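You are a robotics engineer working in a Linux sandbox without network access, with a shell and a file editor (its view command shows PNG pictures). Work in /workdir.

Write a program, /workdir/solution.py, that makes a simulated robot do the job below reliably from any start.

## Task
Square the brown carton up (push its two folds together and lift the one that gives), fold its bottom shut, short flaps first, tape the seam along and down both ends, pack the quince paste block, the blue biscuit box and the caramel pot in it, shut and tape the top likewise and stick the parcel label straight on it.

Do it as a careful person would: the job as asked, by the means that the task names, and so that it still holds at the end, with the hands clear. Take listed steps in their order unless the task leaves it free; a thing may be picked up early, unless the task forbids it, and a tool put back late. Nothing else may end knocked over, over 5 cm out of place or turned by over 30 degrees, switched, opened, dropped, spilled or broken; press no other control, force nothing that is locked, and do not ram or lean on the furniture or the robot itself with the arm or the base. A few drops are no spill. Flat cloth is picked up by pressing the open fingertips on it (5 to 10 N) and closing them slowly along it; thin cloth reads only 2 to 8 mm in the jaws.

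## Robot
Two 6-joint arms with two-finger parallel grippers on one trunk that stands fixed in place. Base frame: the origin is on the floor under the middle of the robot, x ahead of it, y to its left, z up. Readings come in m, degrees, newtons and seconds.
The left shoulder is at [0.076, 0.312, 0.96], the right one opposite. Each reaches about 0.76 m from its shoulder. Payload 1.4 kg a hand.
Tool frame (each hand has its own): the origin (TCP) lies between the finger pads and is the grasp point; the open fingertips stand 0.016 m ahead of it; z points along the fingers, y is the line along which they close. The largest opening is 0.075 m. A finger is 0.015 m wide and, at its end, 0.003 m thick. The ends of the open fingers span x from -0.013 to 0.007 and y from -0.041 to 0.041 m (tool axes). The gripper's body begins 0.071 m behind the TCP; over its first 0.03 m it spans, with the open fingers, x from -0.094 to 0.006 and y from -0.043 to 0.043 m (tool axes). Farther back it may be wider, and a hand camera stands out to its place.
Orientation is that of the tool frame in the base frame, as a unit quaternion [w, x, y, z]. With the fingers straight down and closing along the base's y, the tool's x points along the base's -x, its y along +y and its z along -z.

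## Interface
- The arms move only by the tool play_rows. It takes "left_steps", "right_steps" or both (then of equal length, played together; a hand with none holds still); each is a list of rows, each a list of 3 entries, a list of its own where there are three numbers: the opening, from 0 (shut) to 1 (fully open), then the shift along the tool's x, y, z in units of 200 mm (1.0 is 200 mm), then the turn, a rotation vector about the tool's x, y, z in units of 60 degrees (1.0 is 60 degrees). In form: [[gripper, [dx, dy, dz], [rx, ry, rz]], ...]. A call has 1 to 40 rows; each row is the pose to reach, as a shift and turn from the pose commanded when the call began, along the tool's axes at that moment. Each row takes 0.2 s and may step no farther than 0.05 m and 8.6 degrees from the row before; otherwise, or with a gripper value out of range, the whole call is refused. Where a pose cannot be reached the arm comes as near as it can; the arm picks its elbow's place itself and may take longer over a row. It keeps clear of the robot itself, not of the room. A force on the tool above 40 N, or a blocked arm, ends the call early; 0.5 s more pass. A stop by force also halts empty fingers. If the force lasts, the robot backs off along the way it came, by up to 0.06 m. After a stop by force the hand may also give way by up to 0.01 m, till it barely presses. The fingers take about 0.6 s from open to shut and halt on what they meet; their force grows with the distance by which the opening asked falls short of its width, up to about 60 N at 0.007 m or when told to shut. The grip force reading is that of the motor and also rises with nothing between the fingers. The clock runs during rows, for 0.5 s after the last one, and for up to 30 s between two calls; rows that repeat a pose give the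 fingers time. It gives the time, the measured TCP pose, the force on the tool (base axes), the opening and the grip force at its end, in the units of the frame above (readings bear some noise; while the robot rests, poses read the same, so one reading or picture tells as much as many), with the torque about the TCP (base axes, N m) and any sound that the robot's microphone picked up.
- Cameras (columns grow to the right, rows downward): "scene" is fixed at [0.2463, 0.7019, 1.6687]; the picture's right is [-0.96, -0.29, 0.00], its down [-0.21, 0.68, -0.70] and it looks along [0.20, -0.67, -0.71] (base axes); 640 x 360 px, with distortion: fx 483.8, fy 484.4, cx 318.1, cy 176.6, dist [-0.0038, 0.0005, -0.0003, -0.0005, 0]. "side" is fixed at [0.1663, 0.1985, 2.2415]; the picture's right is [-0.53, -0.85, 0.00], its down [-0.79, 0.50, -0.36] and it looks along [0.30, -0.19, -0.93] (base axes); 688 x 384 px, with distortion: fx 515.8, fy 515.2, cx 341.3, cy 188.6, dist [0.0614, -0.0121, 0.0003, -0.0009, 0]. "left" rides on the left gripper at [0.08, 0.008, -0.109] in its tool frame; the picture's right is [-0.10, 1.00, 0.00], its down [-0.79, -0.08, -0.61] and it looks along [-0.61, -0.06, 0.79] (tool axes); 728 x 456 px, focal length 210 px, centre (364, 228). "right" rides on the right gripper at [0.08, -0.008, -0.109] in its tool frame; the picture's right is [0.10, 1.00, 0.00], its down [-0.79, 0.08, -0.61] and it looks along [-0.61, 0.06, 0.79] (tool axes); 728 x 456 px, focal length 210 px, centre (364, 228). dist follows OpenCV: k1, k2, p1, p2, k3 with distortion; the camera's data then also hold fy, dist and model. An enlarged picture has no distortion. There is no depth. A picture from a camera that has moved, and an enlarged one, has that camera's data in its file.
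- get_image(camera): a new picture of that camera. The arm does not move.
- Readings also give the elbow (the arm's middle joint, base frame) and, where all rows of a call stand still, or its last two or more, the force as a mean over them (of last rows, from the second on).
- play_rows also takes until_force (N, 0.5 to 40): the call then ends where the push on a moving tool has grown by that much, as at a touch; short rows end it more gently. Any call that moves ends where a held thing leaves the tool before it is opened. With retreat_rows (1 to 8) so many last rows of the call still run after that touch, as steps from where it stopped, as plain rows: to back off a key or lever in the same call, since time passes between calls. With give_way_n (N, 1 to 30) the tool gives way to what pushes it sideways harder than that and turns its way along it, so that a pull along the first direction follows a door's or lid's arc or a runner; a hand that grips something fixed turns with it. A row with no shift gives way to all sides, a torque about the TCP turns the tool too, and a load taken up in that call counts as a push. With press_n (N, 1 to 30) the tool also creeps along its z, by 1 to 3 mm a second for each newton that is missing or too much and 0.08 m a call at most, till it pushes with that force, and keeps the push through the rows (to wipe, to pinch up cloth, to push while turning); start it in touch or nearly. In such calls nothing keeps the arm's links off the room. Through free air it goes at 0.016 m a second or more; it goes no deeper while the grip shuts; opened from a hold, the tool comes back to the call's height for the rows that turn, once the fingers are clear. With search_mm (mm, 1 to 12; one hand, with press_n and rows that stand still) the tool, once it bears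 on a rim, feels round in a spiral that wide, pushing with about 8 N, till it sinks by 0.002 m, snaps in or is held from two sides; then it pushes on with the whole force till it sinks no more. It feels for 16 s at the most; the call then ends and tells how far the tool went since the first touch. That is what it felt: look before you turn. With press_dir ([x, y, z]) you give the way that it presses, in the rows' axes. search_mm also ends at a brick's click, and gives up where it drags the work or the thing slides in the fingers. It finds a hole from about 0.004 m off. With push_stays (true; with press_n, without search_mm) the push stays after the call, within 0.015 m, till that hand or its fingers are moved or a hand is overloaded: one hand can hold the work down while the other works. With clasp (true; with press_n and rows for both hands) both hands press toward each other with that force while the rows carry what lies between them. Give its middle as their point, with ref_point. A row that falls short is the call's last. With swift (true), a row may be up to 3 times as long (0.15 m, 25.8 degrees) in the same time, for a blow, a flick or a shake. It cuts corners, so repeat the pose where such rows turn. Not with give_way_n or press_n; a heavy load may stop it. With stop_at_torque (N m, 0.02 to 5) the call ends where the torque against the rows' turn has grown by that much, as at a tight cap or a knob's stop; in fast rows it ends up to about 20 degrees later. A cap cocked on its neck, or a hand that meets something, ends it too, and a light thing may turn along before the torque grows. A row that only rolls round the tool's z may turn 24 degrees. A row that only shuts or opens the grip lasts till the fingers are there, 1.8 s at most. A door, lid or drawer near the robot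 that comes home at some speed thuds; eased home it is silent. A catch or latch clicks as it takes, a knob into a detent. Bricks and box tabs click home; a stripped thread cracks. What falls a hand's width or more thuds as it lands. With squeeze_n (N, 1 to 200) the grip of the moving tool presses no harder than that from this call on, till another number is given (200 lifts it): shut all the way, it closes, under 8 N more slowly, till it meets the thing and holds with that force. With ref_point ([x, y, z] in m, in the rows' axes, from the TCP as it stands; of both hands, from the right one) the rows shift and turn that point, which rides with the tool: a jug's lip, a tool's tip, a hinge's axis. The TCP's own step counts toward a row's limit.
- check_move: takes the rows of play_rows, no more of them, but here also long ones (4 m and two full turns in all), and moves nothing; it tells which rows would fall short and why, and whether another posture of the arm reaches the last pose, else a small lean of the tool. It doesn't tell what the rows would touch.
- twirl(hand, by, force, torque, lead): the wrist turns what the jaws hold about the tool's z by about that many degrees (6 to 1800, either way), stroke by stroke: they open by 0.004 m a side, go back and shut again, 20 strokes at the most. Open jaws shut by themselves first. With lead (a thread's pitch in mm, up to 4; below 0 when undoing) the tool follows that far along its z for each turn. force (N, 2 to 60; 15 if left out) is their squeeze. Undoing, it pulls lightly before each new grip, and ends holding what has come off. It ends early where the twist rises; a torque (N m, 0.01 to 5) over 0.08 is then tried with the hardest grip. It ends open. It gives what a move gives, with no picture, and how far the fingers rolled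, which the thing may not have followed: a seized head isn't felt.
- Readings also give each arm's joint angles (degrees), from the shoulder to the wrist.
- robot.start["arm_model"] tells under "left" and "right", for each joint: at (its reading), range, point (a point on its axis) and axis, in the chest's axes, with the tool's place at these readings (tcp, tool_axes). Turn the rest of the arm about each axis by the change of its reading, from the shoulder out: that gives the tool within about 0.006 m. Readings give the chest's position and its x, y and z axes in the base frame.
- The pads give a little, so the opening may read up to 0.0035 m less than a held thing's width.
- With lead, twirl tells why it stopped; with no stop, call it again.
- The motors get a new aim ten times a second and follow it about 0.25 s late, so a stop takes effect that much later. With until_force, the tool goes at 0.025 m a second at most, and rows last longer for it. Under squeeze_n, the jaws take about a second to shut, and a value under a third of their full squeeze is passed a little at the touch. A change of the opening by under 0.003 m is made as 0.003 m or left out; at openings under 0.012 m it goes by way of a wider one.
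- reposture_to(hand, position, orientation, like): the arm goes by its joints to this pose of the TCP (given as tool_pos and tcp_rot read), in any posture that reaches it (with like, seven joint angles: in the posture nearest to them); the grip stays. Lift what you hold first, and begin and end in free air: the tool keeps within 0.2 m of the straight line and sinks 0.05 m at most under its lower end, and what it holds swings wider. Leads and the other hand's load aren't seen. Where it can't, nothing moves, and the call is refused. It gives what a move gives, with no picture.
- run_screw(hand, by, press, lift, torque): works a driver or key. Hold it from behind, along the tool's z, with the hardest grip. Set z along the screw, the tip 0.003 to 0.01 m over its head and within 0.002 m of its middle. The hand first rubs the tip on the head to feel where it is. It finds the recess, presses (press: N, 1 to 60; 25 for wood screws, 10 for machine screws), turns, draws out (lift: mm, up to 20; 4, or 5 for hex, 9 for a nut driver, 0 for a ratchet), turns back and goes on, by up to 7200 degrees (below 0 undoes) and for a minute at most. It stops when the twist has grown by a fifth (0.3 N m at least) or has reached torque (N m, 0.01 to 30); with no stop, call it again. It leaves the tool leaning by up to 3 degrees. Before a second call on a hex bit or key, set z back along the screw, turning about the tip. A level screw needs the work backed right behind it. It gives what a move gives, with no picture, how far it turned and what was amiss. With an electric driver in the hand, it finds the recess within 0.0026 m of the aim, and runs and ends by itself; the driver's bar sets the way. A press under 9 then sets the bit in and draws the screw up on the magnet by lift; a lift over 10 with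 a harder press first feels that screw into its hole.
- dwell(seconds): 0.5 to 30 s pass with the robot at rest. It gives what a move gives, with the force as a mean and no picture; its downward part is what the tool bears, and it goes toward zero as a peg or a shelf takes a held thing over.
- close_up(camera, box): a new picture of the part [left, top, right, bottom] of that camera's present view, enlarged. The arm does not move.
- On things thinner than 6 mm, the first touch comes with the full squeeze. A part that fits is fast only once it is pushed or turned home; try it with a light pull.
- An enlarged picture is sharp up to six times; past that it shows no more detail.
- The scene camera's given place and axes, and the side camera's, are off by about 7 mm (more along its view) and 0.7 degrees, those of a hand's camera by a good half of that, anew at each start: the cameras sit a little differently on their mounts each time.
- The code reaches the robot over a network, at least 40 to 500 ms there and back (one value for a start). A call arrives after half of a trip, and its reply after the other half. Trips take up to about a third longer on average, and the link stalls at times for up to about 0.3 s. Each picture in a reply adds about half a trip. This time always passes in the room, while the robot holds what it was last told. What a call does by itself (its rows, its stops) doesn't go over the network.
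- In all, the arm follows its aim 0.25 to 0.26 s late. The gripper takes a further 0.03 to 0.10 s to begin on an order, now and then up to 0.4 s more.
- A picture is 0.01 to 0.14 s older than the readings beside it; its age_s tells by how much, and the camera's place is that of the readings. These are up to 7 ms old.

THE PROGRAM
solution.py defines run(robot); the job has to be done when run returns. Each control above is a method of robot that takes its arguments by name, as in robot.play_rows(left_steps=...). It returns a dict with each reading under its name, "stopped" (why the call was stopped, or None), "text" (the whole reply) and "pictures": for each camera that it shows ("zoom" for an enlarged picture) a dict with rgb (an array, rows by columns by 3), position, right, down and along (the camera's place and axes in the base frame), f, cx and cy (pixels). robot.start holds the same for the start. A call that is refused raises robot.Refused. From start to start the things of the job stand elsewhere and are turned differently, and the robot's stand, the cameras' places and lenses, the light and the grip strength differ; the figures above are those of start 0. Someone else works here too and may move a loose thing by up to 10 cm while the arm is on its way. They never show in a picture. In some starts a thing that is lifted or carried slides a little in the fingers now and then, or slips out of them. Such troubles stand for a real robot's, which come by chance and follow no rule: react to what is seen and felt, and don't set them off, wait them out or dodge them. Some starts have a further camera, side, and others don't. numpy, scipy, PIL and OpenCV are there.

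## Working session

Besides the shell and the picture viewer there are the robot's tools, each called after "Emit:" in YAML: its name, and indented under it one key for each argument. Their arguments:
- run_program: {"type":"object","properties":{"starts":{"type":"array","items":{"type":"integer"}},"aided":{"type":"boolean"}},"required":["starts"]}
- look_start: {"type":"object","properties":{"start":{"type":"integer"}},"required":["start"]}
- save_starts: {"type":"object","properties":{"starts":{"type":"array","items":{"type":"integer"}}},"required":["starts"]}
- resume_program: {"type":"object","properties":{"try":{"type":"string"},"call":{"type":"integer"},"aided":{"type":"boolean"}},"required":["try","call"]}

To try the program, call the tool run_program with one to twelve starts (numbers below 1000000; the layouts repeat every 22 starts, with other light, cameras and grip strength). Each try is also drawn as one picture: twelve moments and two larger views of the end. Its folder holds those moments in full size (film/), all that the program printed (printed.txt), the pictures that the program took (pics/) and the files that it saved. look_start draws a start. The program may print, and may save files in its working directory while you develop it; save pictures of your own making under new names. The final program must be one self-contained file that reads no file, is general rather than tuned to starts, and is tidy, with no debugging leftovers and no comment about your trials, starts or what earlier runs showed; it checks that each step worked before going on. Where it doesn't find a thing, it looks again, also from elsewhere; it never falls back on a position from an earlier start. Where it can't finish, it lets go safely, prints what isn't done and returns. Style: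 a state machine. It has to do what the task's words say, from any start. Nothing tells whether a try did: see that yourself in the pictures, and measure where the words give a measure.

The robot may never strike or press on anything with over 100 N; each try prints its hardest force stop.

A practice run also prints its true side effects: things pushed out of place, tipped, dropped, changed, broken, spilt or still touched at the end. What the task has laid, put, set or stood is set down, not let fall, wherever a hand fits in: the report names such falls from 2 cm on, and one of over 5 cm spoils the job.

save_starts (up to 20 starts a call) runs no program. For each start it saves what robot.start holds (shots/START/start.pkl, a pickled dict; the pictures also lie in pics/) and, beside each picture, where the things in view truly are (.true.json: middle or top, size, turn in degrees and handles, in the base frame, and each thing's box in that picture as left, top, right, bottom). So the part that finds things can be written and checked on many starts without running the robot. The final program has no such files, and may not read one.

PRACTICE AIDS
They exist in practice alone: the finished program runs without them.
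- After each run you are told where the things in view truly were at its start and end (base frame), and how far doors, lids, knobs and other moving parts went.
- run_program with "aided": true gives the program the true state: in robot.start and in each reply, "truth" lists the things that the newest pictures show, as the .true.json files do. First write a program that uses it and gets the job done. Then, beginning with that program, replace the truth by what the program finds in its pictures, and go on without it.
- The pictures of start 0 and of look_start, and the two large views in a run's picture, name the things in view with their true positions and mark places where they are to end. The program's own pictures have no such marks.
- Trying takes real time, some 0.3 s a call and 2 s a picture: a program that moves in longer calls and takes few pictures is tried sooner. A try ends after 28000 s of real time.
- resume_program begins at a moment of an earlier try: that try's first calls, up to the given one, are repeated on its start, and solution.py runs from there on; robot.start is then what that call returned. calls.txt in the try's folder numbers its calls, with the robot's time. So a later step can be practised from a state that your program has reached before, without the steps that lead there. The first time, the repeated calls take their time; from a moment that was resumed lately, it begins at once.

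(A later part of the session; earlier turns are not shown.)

View /workdir/runs/089_start15/film.png

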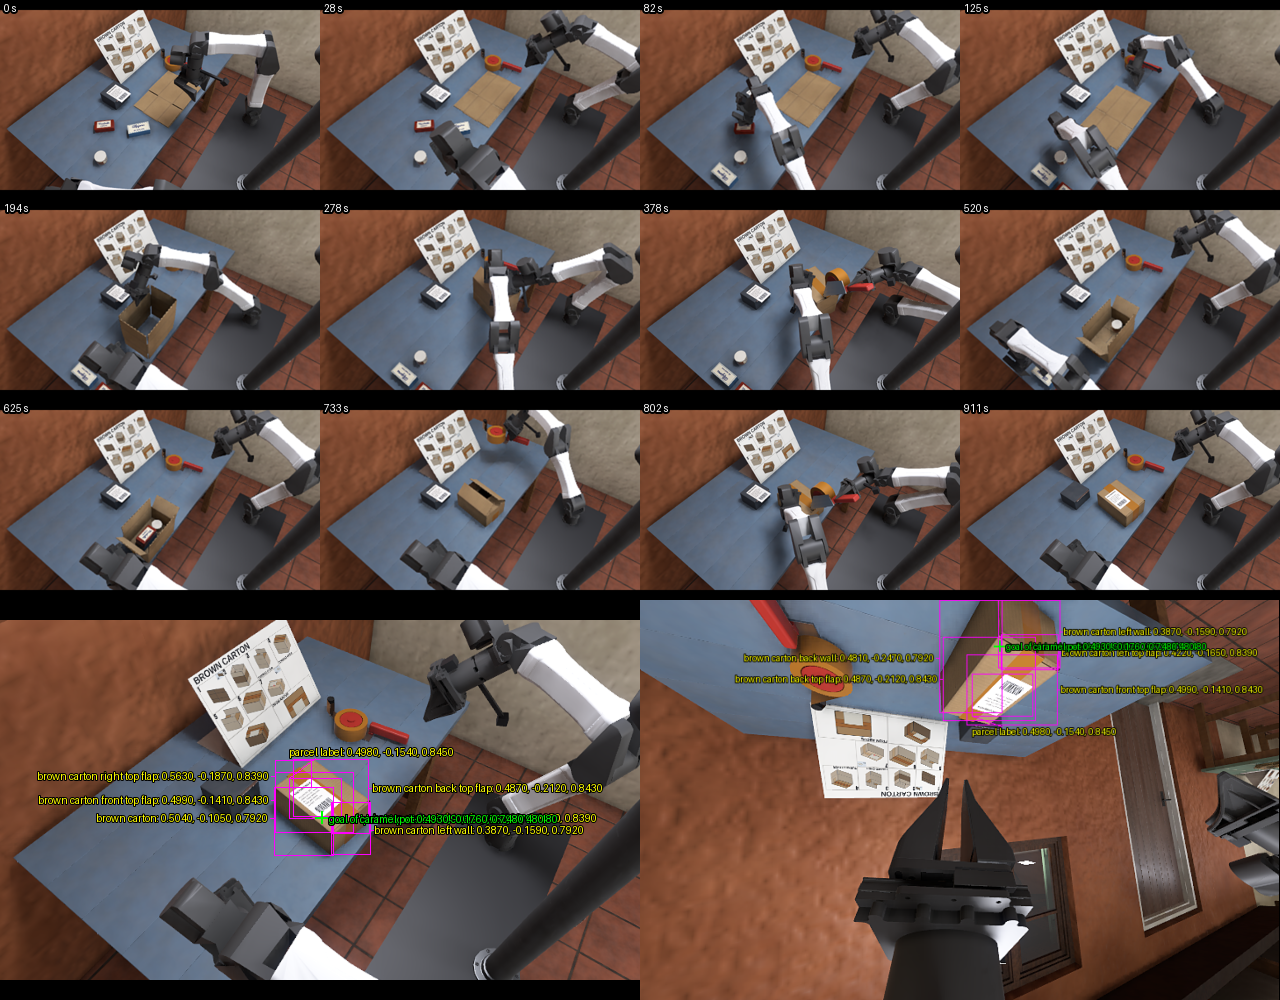

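Emit:
run_program:
  starts: [7,10,11,14,16,17,18,19]
  aided: true

```text
start 7: the program ran to its end; ended at 1099 s after 753 calls; force stops 1, the hardest at 40 N; side effects: none; picture: runs/090_start7/film.png
truly, at the start (base frame, m): brown carton middle [0.415, -0.142, 0.742], turned -82.0 degrees; quince paste block middle [0.509, 0.036, 0.758], turned -140.0 degrees; brown carton inside top [0.371, -0.148, 0.813], turned -82.0 degrees; blue biscuit box middle [0.568, 0.183, 0.761], turned -59.0 degrees; caramel pot middle [0.398, 0.159, 0.764], turned 95.0 degrees; parcel label middle [0.699, 0.11, 0.815], turned -101.0 degrees; brown carton left bottom flap middle [0.329, -0.118, 0.748], turned to 0.0 degrees (shut 90.0, open 0.0); brown carton front bottom flap middle [0.33, -0.153, 0.742], turned to 0.0 degrees (shut 90.0, open 0.0); brown carton left wall middle [0.411, -0.107, 0.748], turned to 2.0 degrees (shut 90.0, open 0.0); brown carton back bottom flap middle [0.348, -0.292, 0.751], turned to 0.0 degrees (shut 90.0, open 0.0); brown carton back wall middle [0.434, -0.28, 0.751], turned to 178.0 degrees (shut 90.0, open 0.0); brown carton left top flap middle [0.492, -0.096, 0.748], turned to 0.0 degrees (shut 90.0, open 0.0); brown carton front top flap middle [0.501, -0.13, 0.742], turned to 0.0 degrees (shut 90.0, open 0.0); brown carton back top flap middle [0.52, -0.269, 0.751], turned to 0.0 degrees (shut 90.0, open 0.0)
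truly, at the end (base frame, m): brown carton middle [0.5, -0.106, 0.792], turned -8.0 degrees; quince paste block middle [0.536, -0.185, 0.807], turned 174.0 degrees; blue biscuit box middle [0.521, -0.183, 0.768], turned 172.0 degrees; parcel label middle [0.699, 0.11, 0.815], turned -101.0 degrees; brown carton back top flap middle [0.483, -0.221, 0.867], turned to 48.5 degrees (shut 90.0, open 0.0); brown carton left top flap middle [0.419, -0.166, 0.841], turned to 86.8 degrees (shut 90.0, open 0.0); brown carton back wall middle [0.479, -0.248, 0.792], turned to 90.2 degrees (shut 90.0, open 0.0); brown carton front top flap middle [0.496, -0.133, 0.866], turned to 50.3 degrees (shut 90.0, open 0.0); brown carton left wall middle [0.384, -0.161, 0.792], turned to 89.8 degrees (shut 90.0, open 0.0); brown carton right top flap middle [0.56, -0.187, 0.841], turned to 86.7 degrees (shut 90.0, open 0.0); brown carton back bottom flap middle [0.484, -0.212, 0.742], turned to 90.0 degrees (shut 90.0, open 0.0)
truly, parts that move: brown carton left bottom flap turns from 90 (shut) to 0 (open) degrees: 0 at the start, 0 to 117.6 on the way, 89.7 at the end; brown carton front bottom flap turns from 90 (shut) to 0 (open) degrees: 0 at the start, -1.3 to 90.4 on the way, 90 at the end; brown carton left wall turns from 90 (shut) to 0 (open) degrees: 2 at the start, 2 to 135 on the way, 89.8 at the end; brown carton back bottom flap turns from 90 (shut) to 0 (open) degrees: 0 at the start, -12 to 90.4 on the way, 90 at the end; brown carton back wall turns from 90 (shut) to 0 (open) degrees: 178 at the start, 45 to 178 on the way, 90.2 at the end; brown carton left top flap turns from 90 (shut) to 0 (open) degrees: 0 at the start, -79.6 to 117.4 on the way, 86.8 at the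 end; brown carton front top flap turns from 90 (shut) to 0 (open) degrees: 0 at the start, -15.3 to 90.3 on the way, 50.3 at the end; brown carton back top flap turns from 90 (shut) to 0 (open) degrees: 0 at the start, -14.2 to 90.3 on the way, 48.5 at the end
survey clear drag square stand place first_flaps place first_flaps second_flap !232[stopped in row 9 (left hand): the force on the tool passed i] tape !273[the tape doesn't stick] tape turn place flare pack pack pack spread first_flaps first_flaps second_flap tape !601[the tape gun doesn't stay in its place] tape !648[the tape gun doesn't stay in its place] tape !695[the tape gun doesn't stay in its place] tape !742[the tape gun doesn't stay in its place]
['bottom taped', 'flared', 'caramel pot', 'biscuit box', 'quince paste block']

start 10: the program ran to its end; ended at 208 s after 185 calls; force stops 0; side effects: quince paste block was let fall 4 cm into its place; picture: runs/090_start10/film.png
truly, at the start (base frame, m): brown carton middle [0.455, -0.154, 0.742], turned -81.0 degrees; quince paste block middle [0.459, 0.045, 0.758], turned -88.0 degrees; brown carton inside top [0.411, -0.161, 0.813], turned -81.0 degrees; blue biscuit box middle [0.495, 0.232, 0.761], turned -64.0 degrees; caramel pot middle [0.326, 0.126, 0.764], turned -66.0 degrees; parcel label middle [0.642, 0.044, 0.815], turned -95.0 degrees; brown carton left bottom flap middle [0.368, -0.133, 0.748], turned to 0.0 degrees (shut 90.0, open 0.0); brown carton front bottom flap middle [0.37, -0.168, 0.742], turned to 0.0 degrees (shut 90.0, open 0.0); brown carton left wall middle [0.45, -0.119, 0.748], turned to 2.0 degrees (shut 90.0, open 0.0); brown carton back bottom flap middle [0.393, -0.306, 0.751],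 turned to 0.0 degrees (shut 90.0, open 0.0); brown carton right bottom flap middle [0.403, -0.34, 0.744], turned to -0.0 degrees (shut 90.0, open 0.0); brown carton back wall middle [0.478, -0.292, 0.751], turned to 178.0 degrees (shut 90.0, open 0.0); brown carton left top flap middle [0.531, -0.106, 0.748], turned to 0.0 degrees (shut 90.0, open 0.0); brown carton front top flap middle [0.541, -0.14, 0.742], turned to 0.0 degrees (shut 90.0, open 0.0); brown carton right wall middle [0.484, -0.327, 0.744], turned to 2.0 degrees (shut 90.0, open 0.0); brown carton back top flap middle [0.563, -0.278, 0.751], turned to 0.0 degrees (shut 90.0, open 0.0)
truly, at the end (base frame, m): brown carton middle [0.455, -0.154, 0.742], turned -81.0 degrees; quince paste block middle [0.55, 0.282, 0.766], turned -53.0 degrees; brown carton inside top [0.411, -0.161, 0.813], turned -81.0 degrees; blue biscuit box middle [0.495, 0.232, 0.761], turned -64.0 degrees; caramel pot middle [0.285, 0.334, 0.764], turned 69.0 degrees; parcel label middle [0.642, 0.044, 0.815], turned -95.0 degrees; brown carton back bottom flap middle [0.393, -0.306, 0.751], turned to 0.0 degrees (shut 90.0, open 0.0); brown carton right bottom flap middle [0.403, -0.34, 0.744], turned to -0.0 degrees (shut 90.0, open 0.0); brown carton back wall middle [0.478, -0.292, 0.751], turned to 178.0 degrees (shut 90.0, open 0.0); brown carton right wall middle [0.484, -0.327, 0.744], turned to 2.0 degrees (shut 90.0, open 0.0); brown carton front bottom flap middle [0.37, -0.168, 0.742], turned to 0.0 degrees (shut 90.0, open 0.0); brown carton left bottom flap middle [0.368, -0.133, 0.748], turned to 0.0 degrees (shut 90.0, open 0.0); red tape gun middle [0.506, -0.501, 0.769], turned -5.0 degrees; brown carton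 back top flap middle [0.563, -0.278, 0.751], turned to 0.0 degrees (shut 90.0, open 0.0); brown carton left wall middle [0.45, -0.119, 0.748], turned to 2.0 degrees (shut 90.0, open 0.0); brown carton right top flap middle [0.565, -0.313, 0.744], turned to -0.0 degrees (shut 90.0, open 0.0)
truly, parts that move: brown carton left bottom flap turns from 90 (shut) to 0 (open) degrees: 0 at the start, 0 to 0 on the way, 0 at the end; brown carton front bottom flap turns from 90 (shut) to 0 (open) degrees: 0 at the start, 0 to 0 on the way, 0 at the end; brown carton left wall turns from 90 (shut) to 0 (open) degrees: 2 at the start, 2 to 2 on the way, 2 at the end; brown carton back bottom flap turns from 90 (shut) to 0 (open) degrees: 0 at the start, 0 to 0 on the way, 0 at the end; brown carton right bottom flap turns from 90 (shut) to 0 (open) degrees: -0 at the start, -0 to -0 on the way, -0 at the end; brown carton back wall turns from 90 (shut) to 0 (open) degrees: 178 at the start, 178 to 178 on the way, 178 at the end; brown carton left top flap turns from 90 (shut) to 0 (open) degrees: 0 at the start, 0 to 0 on the way, 0 at the end; brown carton front top flap turns from 90 (shut) to 0 (open) degrees: 0 at the start, 0 to 0 on the way, 0 at the end
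survey clear !61[stopped in row 9 (left hand): the held thing left the tool; ] clear !84[stopped in row 18 (left hand): the held thing left the tool;] clear !129[the quince paste block is not to be seen] clear !174[the quince paste block is not to be seen]
[]

start 11: the program ran to its end; ended at 916 s after 556 calls; force stops 1, the hardest at 40 N; side effects: none; picture: runs/090_start11/film.png
truly, at the start (base frame, m): brown carton middle [0.486, -0.162, 0.742], turned -90.0 degrees; quince paste block middle [0.439, 0.041, 0.758], turned -58.0 degrees; brown carton inside top [0.441, -0.161, 0.813], turned -90.0 degrees; blue biscuit box middle [0.517, 0.211, 0.761], turned 54.0 degrees; caramel pot middle [0.538, 0.083, 0.764], turned 161.0 degrees; parcel label middle [0.696, 0.039, 0.815], turned -100.0 degrees; brown carton back bottom flap middle [0.399, -0.301, 0.751], turned to 0.0 degrees (shut 90.0, open 0.0); brown carton front bottom flap middle [0.399, -0.161, 0.742], turned to 0.0 degrees (shut 90.0, open 0.0); brown carton left bottom flap middle [0.404, -0.126, 0.748], turned to 0.0 degrees (shut 90.0, open 0.0); brown carton back wall middle [0.485, -0.302, 0.751], turned to 178.0 degrees (shut 90.0, open 0.0); brown carton left wall middle [0.486, -0.127, 0.748], turned to 2.0 degrees (shut 90.0, open 0.0); brown carton back top flap middle [0.571, -0.302, 0.751], turned to 0.0 degrees (shut 90.0, open 0.0); brown carton front top flap middle [0.572, -0.162, 0.742], turned to 0.0 degrees (shut 90.0, open 0.0); brown carton left top flap middle [0.568, -0.127, 0.748], turned to 0.0 degrees (shut 90.0, open 0.0); red tape gun middle [0.531, -0.537, 0.769], turned 26.0 degrees
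truly, at the end (base frame, m): brown carton middle [0.503, -0.108, 0.792], turned -10.0 degrees; quince paste block middle [0.511, -0.183, 0.806], turned 170.0 degrees; brown carton inside top [0.491, -0.179, 0.748], turned -10.0 degrees; blue biscuit box middle [0.521, -0.187, 0.768], turned 170.0 degrees; caramel pot middle [0.426, -0.171, 0.771], turned 166.0 degrees; parcel label middle [0.497, -0.15, 0.845], turned -100.0 degrees; brown carton left top flap middle [0.421, -0.167, 0.839], turned to 89.9 degrees (shut 90.0, open 0.0); brown carton back top flap middle [0.485, -0.215, 0.843], turned to 90.2 degrees (shut 90.0, open 0.0); brown carton back wall middle [0.478, -0.25, 0.792], turned to 90.2 degrees (shut 90.0, open 0.0); brown carton left wall middle [0.385, -0.161, 0.792], turned to 89.8 degrees (shut 90.0, open 0.0); brown carton front top flap middle [0.497, -0.143, 0.843], turned to 90.3 degrees (shut 90.0, open 0.0); brown carton right top flap middle [0.561, -0.191, 0.839], turned to 89.9 degrees (shut 90.0, open 0.0); brown carton left bottom flap middle [0.421, -0.167, 0.745], turned to 89.7 degrees (shut 90.0, open 0.0); brown carton back bottom flap middle [0.485, -0.215, 0.742], turned to 90.0 degrees (shut 90.0, open 0.0); brown carton right wall middle [0.596, -0.198, 0.792], turned to 89.8 degrees (shut 90.0, open 0.0)
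truly, parts that move: brown carton back bottom flap turns from 90 (shut) to 0 (open) degrees: 0 at the start, -12 to 90.4 on the way, 90 at the end; brown carton front bottom flap turns from 90 (shut) to 0 (open) degrees: 0 at the start, -1.6 to 90.4 on the way, 90 at the end; brown carton left bottom flap turns from 90 (shut) to 0 (open) degrees: 0 at the start, 0 to 117.7 on the way, 89.7 at the end; brown carton back wall turns from 90 (shut) to 0 (open) degrees: 178 at the start, 45 to 178 on the way, 90.2 at the end; brown carton left wall turns from 90 (shut) to 0 (open) degrees: 2 at the start, 2 to 135 on the way, 89.8 at the end; brown carton back top flap turns from 90 (shut) to 0 (open) degrees: 0 at the start, -13.7 to 90.4 on the way, 90.2 at the end; brown carton front top flap turns from 90 (shut) to 0 (open) degrees: 0 at the start, -17.4 to 90.4 on the way, 90.3 at the end; brown carton left top flap turns from 90 (shut) to 0 (open) degrees: 0 at the start, -74.7 to 117.5 on the way, 89.9 at the end
survey clear drag square stand first_flaps second_flap tape turn place flare pack pack pack spread first_flaps second_flap !448[stopped in row 9 (left hand): the force on the tool passed i] tape label
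['bottom taped', 'flared', 'caramel pot', 'biscuit box', 'quince paste block', 'top taped']

start 14: the program ran to its end; ended at 156 s after 156 calls; force stops 0; side effects: none; picture: runs/090_start14/film.png
truly, at the start (base frame, m): brown carton middle [0.475, -0.18, 0.742], turned -90.0 degrees; quince paste block middle [0.586, 0.156, 0.758], turned 172.0 degrees; brown carton inside top [0.43, -0.18, 0.813], turned -90.0 degrees; blue biscuit box middle [0.396, 0.177, 0.761], turned 178.0 degrees; caramel pot middle [0.63, -0.091, 0.764], turned -176.0 degrees; parcel label middle [0.665, 0.01, 0.815], turned -90.0 degrees; brown carton left bottom flap middle [0.393, -0.145, 0.748], turned to 0.0 degrees (shut 90.0, open 0.0); brown carton front bottom flap middle [0.389, -0.18, 0.742], turned to 0.0 degrees (shut 90.0, open 0.0); brown carton back bottom flap middle [0.389, -0.32, 0.751], turned to 0.0 degrees (shut 90.0, open 0.0); brown carton left wall middle [0.475, -0.145, 0.748], turned to 2.0 degrees (shut 90.0, open 0.0); brown carton back wall middle [0.475, -0.32, 0.751], turned to 178.0 degrees (shut 90.0, open 0.0); brown carton left top flap middle [0.557, -0.145, 0.748], turned to 0.0 degrees (shut 90.0, open 0.0); brown carton front top flap middle [0.561, -0.18, 0.742], turned to 0.0 degrees (shut 90.0, open 0.0); brown carton back top flap middle [0.561, -0.32, 0.751], turned to 0.0 degrees (shut 90.0, open 0.0)
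truly, at the end (base frame, m): brown carton middle [0.475, -0.18, 0.742], turned -90.0 degrees; quince paste block middle [0.431, 0.337, 0.758], turned -180.0 degrees; brown carton inside top [0.43, -0.18, 0.813], turned -90.0 degrees; blue biscuit box middle [0.544, 0.329, 0.761], turned 179.0 degrees; caramel pot middle [0.63, -0.091, 0.764], turned -176.0 degrees; parcel label middle [0.665, 0.01, 0.815], turned -90.0 degrees; brown carton back bottom flap middle [0.389, -0.32, 0.751], turned to 0.0 degrees (shut 90.0, open 0.0); brown carton back wall middle [0.475, -0.32, 0.751], turned to 178.0 degrees (shut 90.0, open 0.0); brown carton front bottom flap middle [0.389, -0.18, 0.742], turned to 0.0 degrees (shut 90.0, open 0.0); brown carton left bottom flap middle [0.393, -0.145, 0.748], turned to 0.0 degrees (shut 90.0, open 0.0); brown carton back top flap middle [0.561, -0.32, 0.751], turned to 0.0 degrees (shut 90.0, open 0.0); brown carton left wall middle [0.475, -0.145, 0.748], turned to 2.0 degrees (shut 90.0, open 0.0)
truly, parts that move: brown carton left bottom flap turns from 90 (shut) to 0 (open) degrees: 0 at the start, 0 to 0 on the way, 0 at the end; brown carton front bottom flap turns from 90 (shut) to 0 (open) degrees: 0 at the start, 0 to 0 on the way, 0 at the end; brown carton back bottom flap turns from 90 (shut) to 0 (open) degrees: 0 at the start, 0 to 0 on the way, 0 at the end; brown carton left wall turns from 90 (shut) to 0 (open) degrees: 2 at the start, 2 to 2 on the way, 2 at the end; brown carton back wall turns from 90 (shut) to 0 (open) degrees: 178 at the start, 178 to 178 on the way, 178 at the end; brown carton left top flap turns from 90 (shut) to 0 (open) degrees: 0 at the start, 0 to 0 on the way, 0 at the end; brown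 carton front top flap turns from 90 (shut) to 0 (open) degrees: 0 at the start, 0 to 0 on the way, 0 at the end; brown carton back top flap turns from 90 (shut) to 0 (open) degrees: 0 at the start, 0 to 0 on the way, 0 at the end
survey clear !85[the caramel pot has moved] clear !105[the caramel pot has moved] clear !125[the caramel pot has moved] clear !145[the caramel pot has moved]
[]

start 16: the program ran to its end; ended at 1096 s after 553 calls; force stops 0; side effects: none; picture: runs/090_start16/film.png
truly, at the start (base frame, m): quince paste block middle [0.43, 0.005, 0.758], turned -6.0 degrees; brown carton inside top [0.504, -0.186, 0.813], turned -99.0 degrees; blue biscuit box middle [0.61, 0.052, 0.761], turned -167.0 degrees; caramel pot middle [0.384, 0.144, 0.764], turned 163.0 degrees; parcel label middle [0.715, 0.01, 0.815], turned -90.0 degrees; brown carton back bottom flap middle [0.442, -0.318, 0.751], turned to 0.0 degrees (shut 90.0, open 0.0); brown carton front bottom flap middle [0.463, -0.18, 0.742], turned to 0.0 degrees (shut 90.0, open 0.0); brown carton left bottom flap middle [0.472, -0.146, 0.748], turned to 0.0 degrees (shut 90.0, open 0.0); brown carton right bottom flap middle [0.441, -0.353, 0.744], turned to -0.0 degrees (shut 90.0, open 0.0); brown carton back wall middle [0.527, -0.331, 0.751], turned to 178.0 degrees (shut 90.0, open 0.0); brown carton left wall middle [0.553, -0.158, 0.748], turned to 2.0 degrees (shut 90.0, open 0.0); brown carton right wall middle [0.522, -0.366, 0.744], turned to 2.0 degrees (shut 90.0, open 0.0); brown carton back top flap middle [0.613, -0.344, 0.751], turned to 0.0 degrees (shut 90.0, open 0.0); brown carton front top flap middle [0.633, -0.205, 0.742], turned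 to 0.0 degrees (shut 90.0, open 0.0); brown carton left top flap middle [0.635, -0.17, 0.748], turned to 0.0 degrees (shut 90.0, open 0.0); brown carton right top flap middle [0.604, -0.378, 0.744], turned to -0.0 degrees (shut 90.0, open 0.0)
truly, at the end (base frame, m): brown carton middle [0.502, -0.108, 0.792], turned -10.0 degrees; quince paste block middle [0.51, -0.183, 0.806], turned 171.0 degrees; brown carton inside top [0.49, -0.179, 0.748], turned -10.0 degrees; blue biscuit box middle [0.517, -0.187, 0.768], turned -9.0 degrees; caramel pot middle [0.427, -0.172, 0.771], turned -176.0 degrees; parcel label middle [0.494, -0.157, 0.846], turned -100.0 degrees; brown carton left top flap middle [0.42, -0.168, 0.839], turned to 90.0 degrees (shut 90.0, open 0.0); brown carton back top flap middle [0.484, -0.215, 0.843], turned to 90.2 degrees (shut 90.0, open 0.0); brown carton back wall middle [0.478, -0.25, 0.792], turned to 90.0 degrees (shut 90.0, open 0.0); brown carton left wall middle [0.385, -0.162, 0.792], turned to 90.0 degrees (shut 90.0, open 0.0); brown carton front top flap middle [0.496, -0.144, 0.843], turned to 90.3 degrees (shut 90.0, open 0.0); brown carton right top flap middle [0.56, -0.191, 0.839], turned to 90.0 degrees (shut 90.0, open 0.0); brown carton left bottom flap middle [0.42, -0.168, 0.745], turned to 89.7 degrees (shut 90.0, open 0.0); brown carton back bottom flap middle [0.484, -0.215, 0.742], turned to 90.0 degrees (shut 90.0, open 0.0); brown carton right wall middle [0.596, -0.197, 0.792], turned to 90.0 degrees (shut 90.0, open 0.0); brown carton front bottom flap middle [0.496, -0.144, 0.742], turned to 90.0 degrees (shut 90.0, open 0.0)
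truly, parts that move: brown carton back bottom flap turns from 90 (shut) to 0 (open) degrees: 0 at the start, -12.6 to 90.4 on the way, 90 at the end; brown carton front bottom flap turns from 90 (shut) to 0 (open) degrees: 0 at the start, -0.5 to 90.4 on the way, 90 at the end; brown carton left bottom flap turns from 90 (shut) to 0 (open) degrees: 0 at the start, 0 to 117.6 on the way, 89.7 at the end; brown carton right bottom flap turns from 90 (shut) to 0 (open) degrees: -0 at the start, -0 to 117.6 on the way, 89.7 at the end; brown carton back wall turns from 90 (shut) to 0 (open) degrees: 178 at the start, 45 to 178 on the way, 90 at the end; brown carton left wall turns from 90 (shut) to 0 (open) degrees: 2 at the start, 2 to 135 on the way, 90 at the end; brown carton right wall turns from 90 (shut) to 0 (open) degrees: 2 at the start, 2 to 135 on the way, 90 at the end; brown carton back top flap turns from 90 (shut) to 0 (open) degrees: 0 at the start, -13.7 to 90.4 on the way, 90.2 at the end
survey clear drag square stand first_flaps second_flap tape turn place flare pack pack pack spread first_flaps second_flap tape label !542[the right hand can't get there]
['bottom taped', 'flared', 'caramel pot', 'biscuit box', 'quince paste block', 'top taped']

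start 17: the program ran to its end; ended at 589 s after 323 calls; force stops 0; side effects: none; picture: runs/090_start17/film.png
truly, at the start (base frame, m): brown carton middle [0.452, -0.148, 0.742], turned -76.0 degrees; quince paste block middle [0.464, 0.109, 0.758], turned -156.0 degrees; brown carton inside top [0.409, -0.16, 0.813], turned -76.0 degrees; blue biscuit box middle [0.675, 0.213, 0.761], turned -93.0 degrees; caramel pot middle [0.479, 0.22, 0.764], turned 71.0 degrees; parcel label middle [0.67, 0.068, 0.815], turned -93.0 degrees; brown carton left bottom flap middle [0.364, -0.135, 0.748], turned to 0.0 degrees (shut 90.0, open 0.0); brown carton front bottom flap middle [0.369, -0.17, 0.742], turned to 0.0 degrees (shut 90.0, open 0.0); brown carton left wall middle [0.444, -0.114, 0.748], turned to 2.0 degrees (shut 90.0, open 0.0); brown carton back bottom flap middle [0.403, -0.305, 0.751], turned to 0.0 degrees (shut 90.0, open 0.0); brown carton left top flap middle [0.523, -0.094, 0.748], turned to 0.0 degrees (shut 90.0, open 0.0); brown carton back wall middle [0.487, -0.284, 0.751], turned to 178.0 degrees (shut 90.0, open 0.0); brown carton front top flap middle [0.536, -0.127, 0.742], turned to 0.0 degrees (shut 90.0, open 0.0); brown carton back top flap middle [0.571, -0.263, 0.751], turned to 0.0 degrees (shut 90.0, open 0.0)
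truly, at the end (base frame, m): brown carton middle [0.348, 0.018, 0.792], turned 90.0 degrees; quince paste block middle [0.537, 0.34, 0.758], turned -179.0 degrees; brown carton inside top [0.42, 0.018, 0.748], turned 90.0 degrees; blue biscuit box middle [0.507, 0.24, 0.761], turned -98.0 degrees; caramel pot middle [0.453, 0.223, 0.764], turned 71.0 degrees; parcel label middle [0.67, 0.068, 0.815], turned -93.0 degrees; brown carton right top flap middle [0.42, 0.146, 0.868], turned to -36.5 degrees (shut 90.0, open 0.0); brown carton front top flap middle [0.348, 0.018, 0.879], turned to -0.8 degrees (shut 90.0, open 0.0); brown carton right wall middle [0.421, 0.125, 0.792], turned to 89.8 degrees (shut 90.0, open 0.0); brown carton left top flap middle [0.42, -0.111, 0.867], turned to -38.2 degrees (shut 90.0, open 0.0); brown carton back top flap middle [0.491, 0.018, 0.879], turned to 1.4 degrees (shut 90.0, open 0.0); brown carton right bottom flap middle [0.42, 0.089, 0.746], turned to 89.9 degrees (shut 90.0, open 0.0); brown carton back wall middle [0.492, 0.018, 0.792], turned to 90.2 degrees (shut 90.0, open 0.0); brown carton left wall middle [0.42, -0.089, 0.792], turned to 89.8 degrees (shut 90.0, open 0.0); brown carton front bottom flap middle [0.384, 0.018, 0.742], turned to 90.2 degrees (shut 90.0, open 0.0); brown carton back bottom flap middle [0.457, 0.018, 0.742], turned to 90.2 degrees (shut 90.0, open 0.0)
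truly, parts that move: brown carton left bottom flap turns from 90 (shut) to 0 (open) degrees: 0 at the start, 0 to 117.1 on the way, 89.9 at the end; brown carton front bottom flap turns from 90 (shut) to 0 (open) degrees: 0 at the start, -2.3 to 90.4 on the way, 90.2 at the end; brown carton left wall turns from 90 (shut) to 0 (open) degrees: 2 at the start, 2 to 135 on the way, 89.8 at the end; brown carton back bottom flap turns from 90 (shut) to 0 (open) degrees: 0 at the start, -12 to 90.4 on the way, 90.2 at the end; brown carton left top flap turns from 90 (shut) to 0 (open) degrees: 0 at the start, -77.2 to 3.5 on the way, -38.2 at the end; brown carton back wall turns from 90 (shut) to 0 (open) degrees: 178 at the start, 45 to 178 on the way, 90.2 at the end; brown carton front top flap turns from 90 (shut) to 0 (open) degrees: 0 at the start, -1.3 to 4.3 on the way, -0.8 at the end; brown carton back top flap turns from 90 (shut) to 0 (open) degrees: 0 at the start, -2.4 to 5.5 on the way, 1.4 at the end
survey clear drag square stand first_flaps second_flap tape turn place flare bring !279[the caramel pot can't be taken where it is] bring !290[the caramel pot can't be taken where it is] bring !301[the caramel pot can't be taken where it is] bring !312[the caramel pot can't be taken where it is]
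['bottom taped', 'flared']

start 18: the program ran to its end; ended at 793 s after 522 calls; force stops 0; side effects: none; picture: runs/090_start18/film.png
truly, at the start (base frame, m): brown carton middle [0.5, -0.276, 0.742], turned -76.0 degrees; quince paste block middle [0.38, -0.03, 0.758], turned 18.0 degrees; brown carton inside top [0.457, -0.287, 0.813], turned -76.0 degrees; blue biscuit box middle [0.501, -0.059, 0.761], turned -91.0 degrees; caramel pot middle [0.558, 0.065, 0.764], turned -84.0 degrees; parcel label middle [0.665, -0.085, 0.815], turned -72.0 degrees; brown carton left bottom flap middle [0.411, -0.263, 0.748], turned to 0.0 degrees (shut 90.0, open 0.0); brown carton front bottom flap middle [0.416, -0.298, 0.742], turned to 0.0 degrees (shut 90.0, open 0.0); brown carton left wall middle [0.491, -0.242, 0.748], turned to 2.0 degrees (shut 90.0, open 0.0); brown carton back bottom flap middle [0.451, -0.433, 0.751], turned to 0.0 degrees (shut 90.0, open 0.0); brown carton back wall middle [0.534, -0.412, 0.751], turned to 178.0 degrees (shut 90.0, open 0.0); brown carton left top flap middle [0.571, -0.222, 0.748], turned to 0.0 degrees (shut 90.0, open 0.0); brown carton front top flap middle [0.583, -0.255, 0.742], turned to 0.0 degrees (shut 90.0, open 0.0); brown carton back top flap middle [0.618, -0.39, 0.751], turned to 0.0 degrees (shut 90.0, open 0.0)
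truly, at the end (base frame, m): brown carton middle [0.407, 0.029, 0.792], turned 13.0 degrees; quince paste block middle [0.447, -0.035, 0.806], turned -167.0 degrees; brown carton inside top [0.423, -0.041, 0.748], turned 13.0 degrees; blue biscuit box middle [0.448, -0.035, 0.767], turned -167.0 degrees; caramel pot middle [0.367, -0.058, 0.771], turned -155.0 degrees; parcel label middle [0.665, -0.085, 0.815], turned -72.0 degrees; brown carton front top flap middle [0.41, 0.018, 0.877], turned to 18.9 degrees (shut 90.0, open 0.0); brown carton back top flap middle [0.435, -0.084, 0.867], turned to 48.5 degrees (shut 90.0, open 0.0); brown carton left top flap middle [0.355, -0.057, 0.842], turned to 86.2 degrees (shut 90.0, open 0.0); brown carton back wall middle [0.441, -0.11, 0.792], turned to 90.5 degrees (shut 90.0, open 0.0); brown carton right top flap middle [0.493, -0.024, 0.841], turned to 86.9 degrees (shut 90.0, open 0.0); brown carton left wall middle [0.32, -0.065, 0.792], turned to 89.5 degrees (shut 90.0, open 0.0); brown carton front bottom flap middle [0.415, -0.005, 0.742], turned to 90.0 degrees (shut 90.0, open 0.0); brown carton right wall middle [0.528, -0.016, 0.792], turned to 89.5 degrees (shut 90.0, open 0.0)
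truly, parts that move: brown carton left bottom flap turns from 90 (shut) to 0 (open) degrees: 0 at the start, 0 to 117.2 on the way, 89.7 at the end; brown carton front bottom flap turns from 90 (shut) to 0 (open) degrees: 0 at the start, -1.3 to 90.4 on the way, 90 at the end; brown carton left wall turns from 90 (shut) to 0 (open) degrees: 2 at the start, 2 to 135 on the way, 89.5 at the end; brown carton back bottom flap turns from 90 (shut) to 0 (open) degrees: 0 at the start, -12.2 to 90.4 on the way, 90 at the end; brown carton back wall turns from 90 (shut) to 0 (open) degrees: 178 at the start, 45 to 178 on the way, 90.5 at the end; brown carton left top flap turns from 90 (shut) to 0 (open) degrees: 0 at the start, -68.8 to 118 on the way, 86.2 at the end; brown carton front top flap turns from 90 (shut) to 0 (open) degrees: 0 at the start, -17.2 to 36.9 on the way, 18.9 at the end; brown carton back top flap turns from 90 (shut) to 0 (open) degrees: 0 at the start, -13.4 to 90.3 on the way, 48.5 at the end
survey clear drag drag square stand first_flaps first_flaps second_flap tape turn place flare pack pack pack spread first_flaps second_flap !451[the right hand can't get there] second_flap !471[the right hand can't get there] second_flap !491[the right hand can't get there] second_flap !511[the right hand can't get there]
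['bottom taped', 'flared', 'caramel pot', 'biscuit box', 'quince paste block']

start 19: the program ran to its end; ended at 978 s after 508 calls; force stops 0; side effects: none; picture: runs/090_start19/film.png
truly, at the start (base frame, m): brown carton middle [0.425, -0.08, 0.742], turned -90.0 degrees; quince paste block middle [0.511, 0.296, 0.758], turned -148.0 degrees; brown carton inside top [0.38, -0.08, 0.813], turned -90.0 degrees; blue biscuit box middle [0.32, 0.164, 0.761], turned 138.0 degrees; caramel pot middle [0.375, 0.326, 0.764], turned -109.0 degrees; parcel label middle [0.615, 0.11, 0.815], turned -90.0 degrees; brown carton left bottom flap middle [0.343, -0.045, 0.748], turned to 0.0 degrees (shut 90.0, open 0.0); brown carton front bottom flap middle [0.339, -0.08, 0.742], turned to 0.0 degrees (shut 90.0, open 0.0); brown carton left wall middle [0.425, -0.045, 0.748], turned to 2.0 degrees (shut 90.0, open 0.0); brown carton back bottom flap middle [0.339, -0.22, 0.751], turned to 0.0 degrees (shut 90.0, open 0.0); brown carton back wall middle [0.425, -0.22, 0.751], turned to 178.0 degrees (shut 90.0, open 0.0); brown carton right bottom flap middle [0.343, -0.255, 0.744], turned to -0.0 degrees (shut 90.0, open 0.0); brown carton left top flap middle [0.507, -0.045, 0.748], turned to 0.0 degrees (shut 90.0, open 0.0); brown carton front top flap middle [0.511, -0.08, 0.742], turned to 0.0 degrees (shut 90.0, open 0.0); brown carton right wall middle [0.425, -0.255, 0.744], turned to 2.0 degrees (shut 90.0, open 0.0); brown carton back top flap middle [0.511, -0.22, 0.751], turned to 0.0 degrees (shut 90.0, open 0.0)
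truly, at the end (base frame, m): brown carton middle [0.51, -0.115, 0.792], turned -11.0 degrees; quince paste block middle [0.516, -0.188, 0.806], turned -11.0 degrees; brown carton inside top [0.496, -0.185, 0.748], turned -11.0 degrees; blue biscuit box middle [0.525, -0.19, 0.768], turned -11.0 degrees; caramel pot middle [0.433, -0.176, 0.771], turned 135.0 degrees; parcel label middle [0.501, -0.164, 0.845], turned -101.0 degrees; brown carton left top flap middle [0.426, -0.172, 0.839], turned to 90.0 degrees (shut 90.0, open 0.0); brown carton back top flap middle [0.489, -0.221, 0.843], turned to 90.2 degrees (shut 90.0, open 0.0); brown carton back wall middle [0.482, -0.256, 0.792], turned to 90.2 degrees (shut 90.0, open 0.0); brown carton left wall middle [0.391, -0.165, 0.792], turned to 89.8 degrees (shut 90.0, open 0.0); brown carton front top flap middle [0.503, -0.15, 0.843], turned to 90.3 degrees (shut 90.0, open 0.0); brown carton right top flap middle [0.566, -0.199, 0.839], turned to 89.9 degrees (shut 90.0, open 0.0); red tape gun middle [0.464, -0.47, 0.769], turned 10.0 degrees; brown carton left bottom flap middle [0.426, -0.172, 0.745], turned to 89.7 degrees (shut 90.0, open 0.0); brown carton back bottom flap middle [0.489, -0.221, 0.742], turned to 90.0 degrees (shut 90.0, open 0.0); label feeder middle [0.641, 0.11, 0.777], turned -90.0 degrees
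truly, parts that move: brown carton left bottom flap turns from 90 (shut) to 0 (open) degrees: 0 at the start, 0 to 116 on the way, 89.7 at the end; brown carton front bottom flap turns from 90 (shut) to 0 (open) degrees: 0 at the start, 0 to 90.4 on the way, 90 at the end; brown carton left wall turns from 90 (shut) to 0 (open) degrees: 2 at the start, 2 to 135 on the way, 89.8 at the end; brown carton back bottom flap turns from 90 (shut) to 0 (open) degrees: 0 at the start, -12.5 to 90.4 on the way, 90 at the end; brown carton back wall turns from 90 (shut) to 0 (open) degrees: 178 at the start, 45 to 178 on the way, 90.2 at the end; brown carton right bottom flap turns from 90 (shut) to 0 (open) degrees: -0 at the start, -0 to 117.7 on the way, 89.7 at the end; brown carton left top flap turns from 90 (shut) to 0 (open) degrees: 0 at the start, -79.5 to 117.4 on the way, 90 at the end; brown carton front top flap turns from 90 (shut) to 0 (open) degrees: 0 at the start, -17.1 to 90.4 on the way, 90.3 at the end
survey clear drag square stand first_flaps second_flap tape turn place flare pack pack pack spread first_flaps second_flap tape label !497[the right hand can't get there]
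['bottom taped', 'flared', 'caramel pot', 'biscuit box', 'quince paste block', 'top taped']
```

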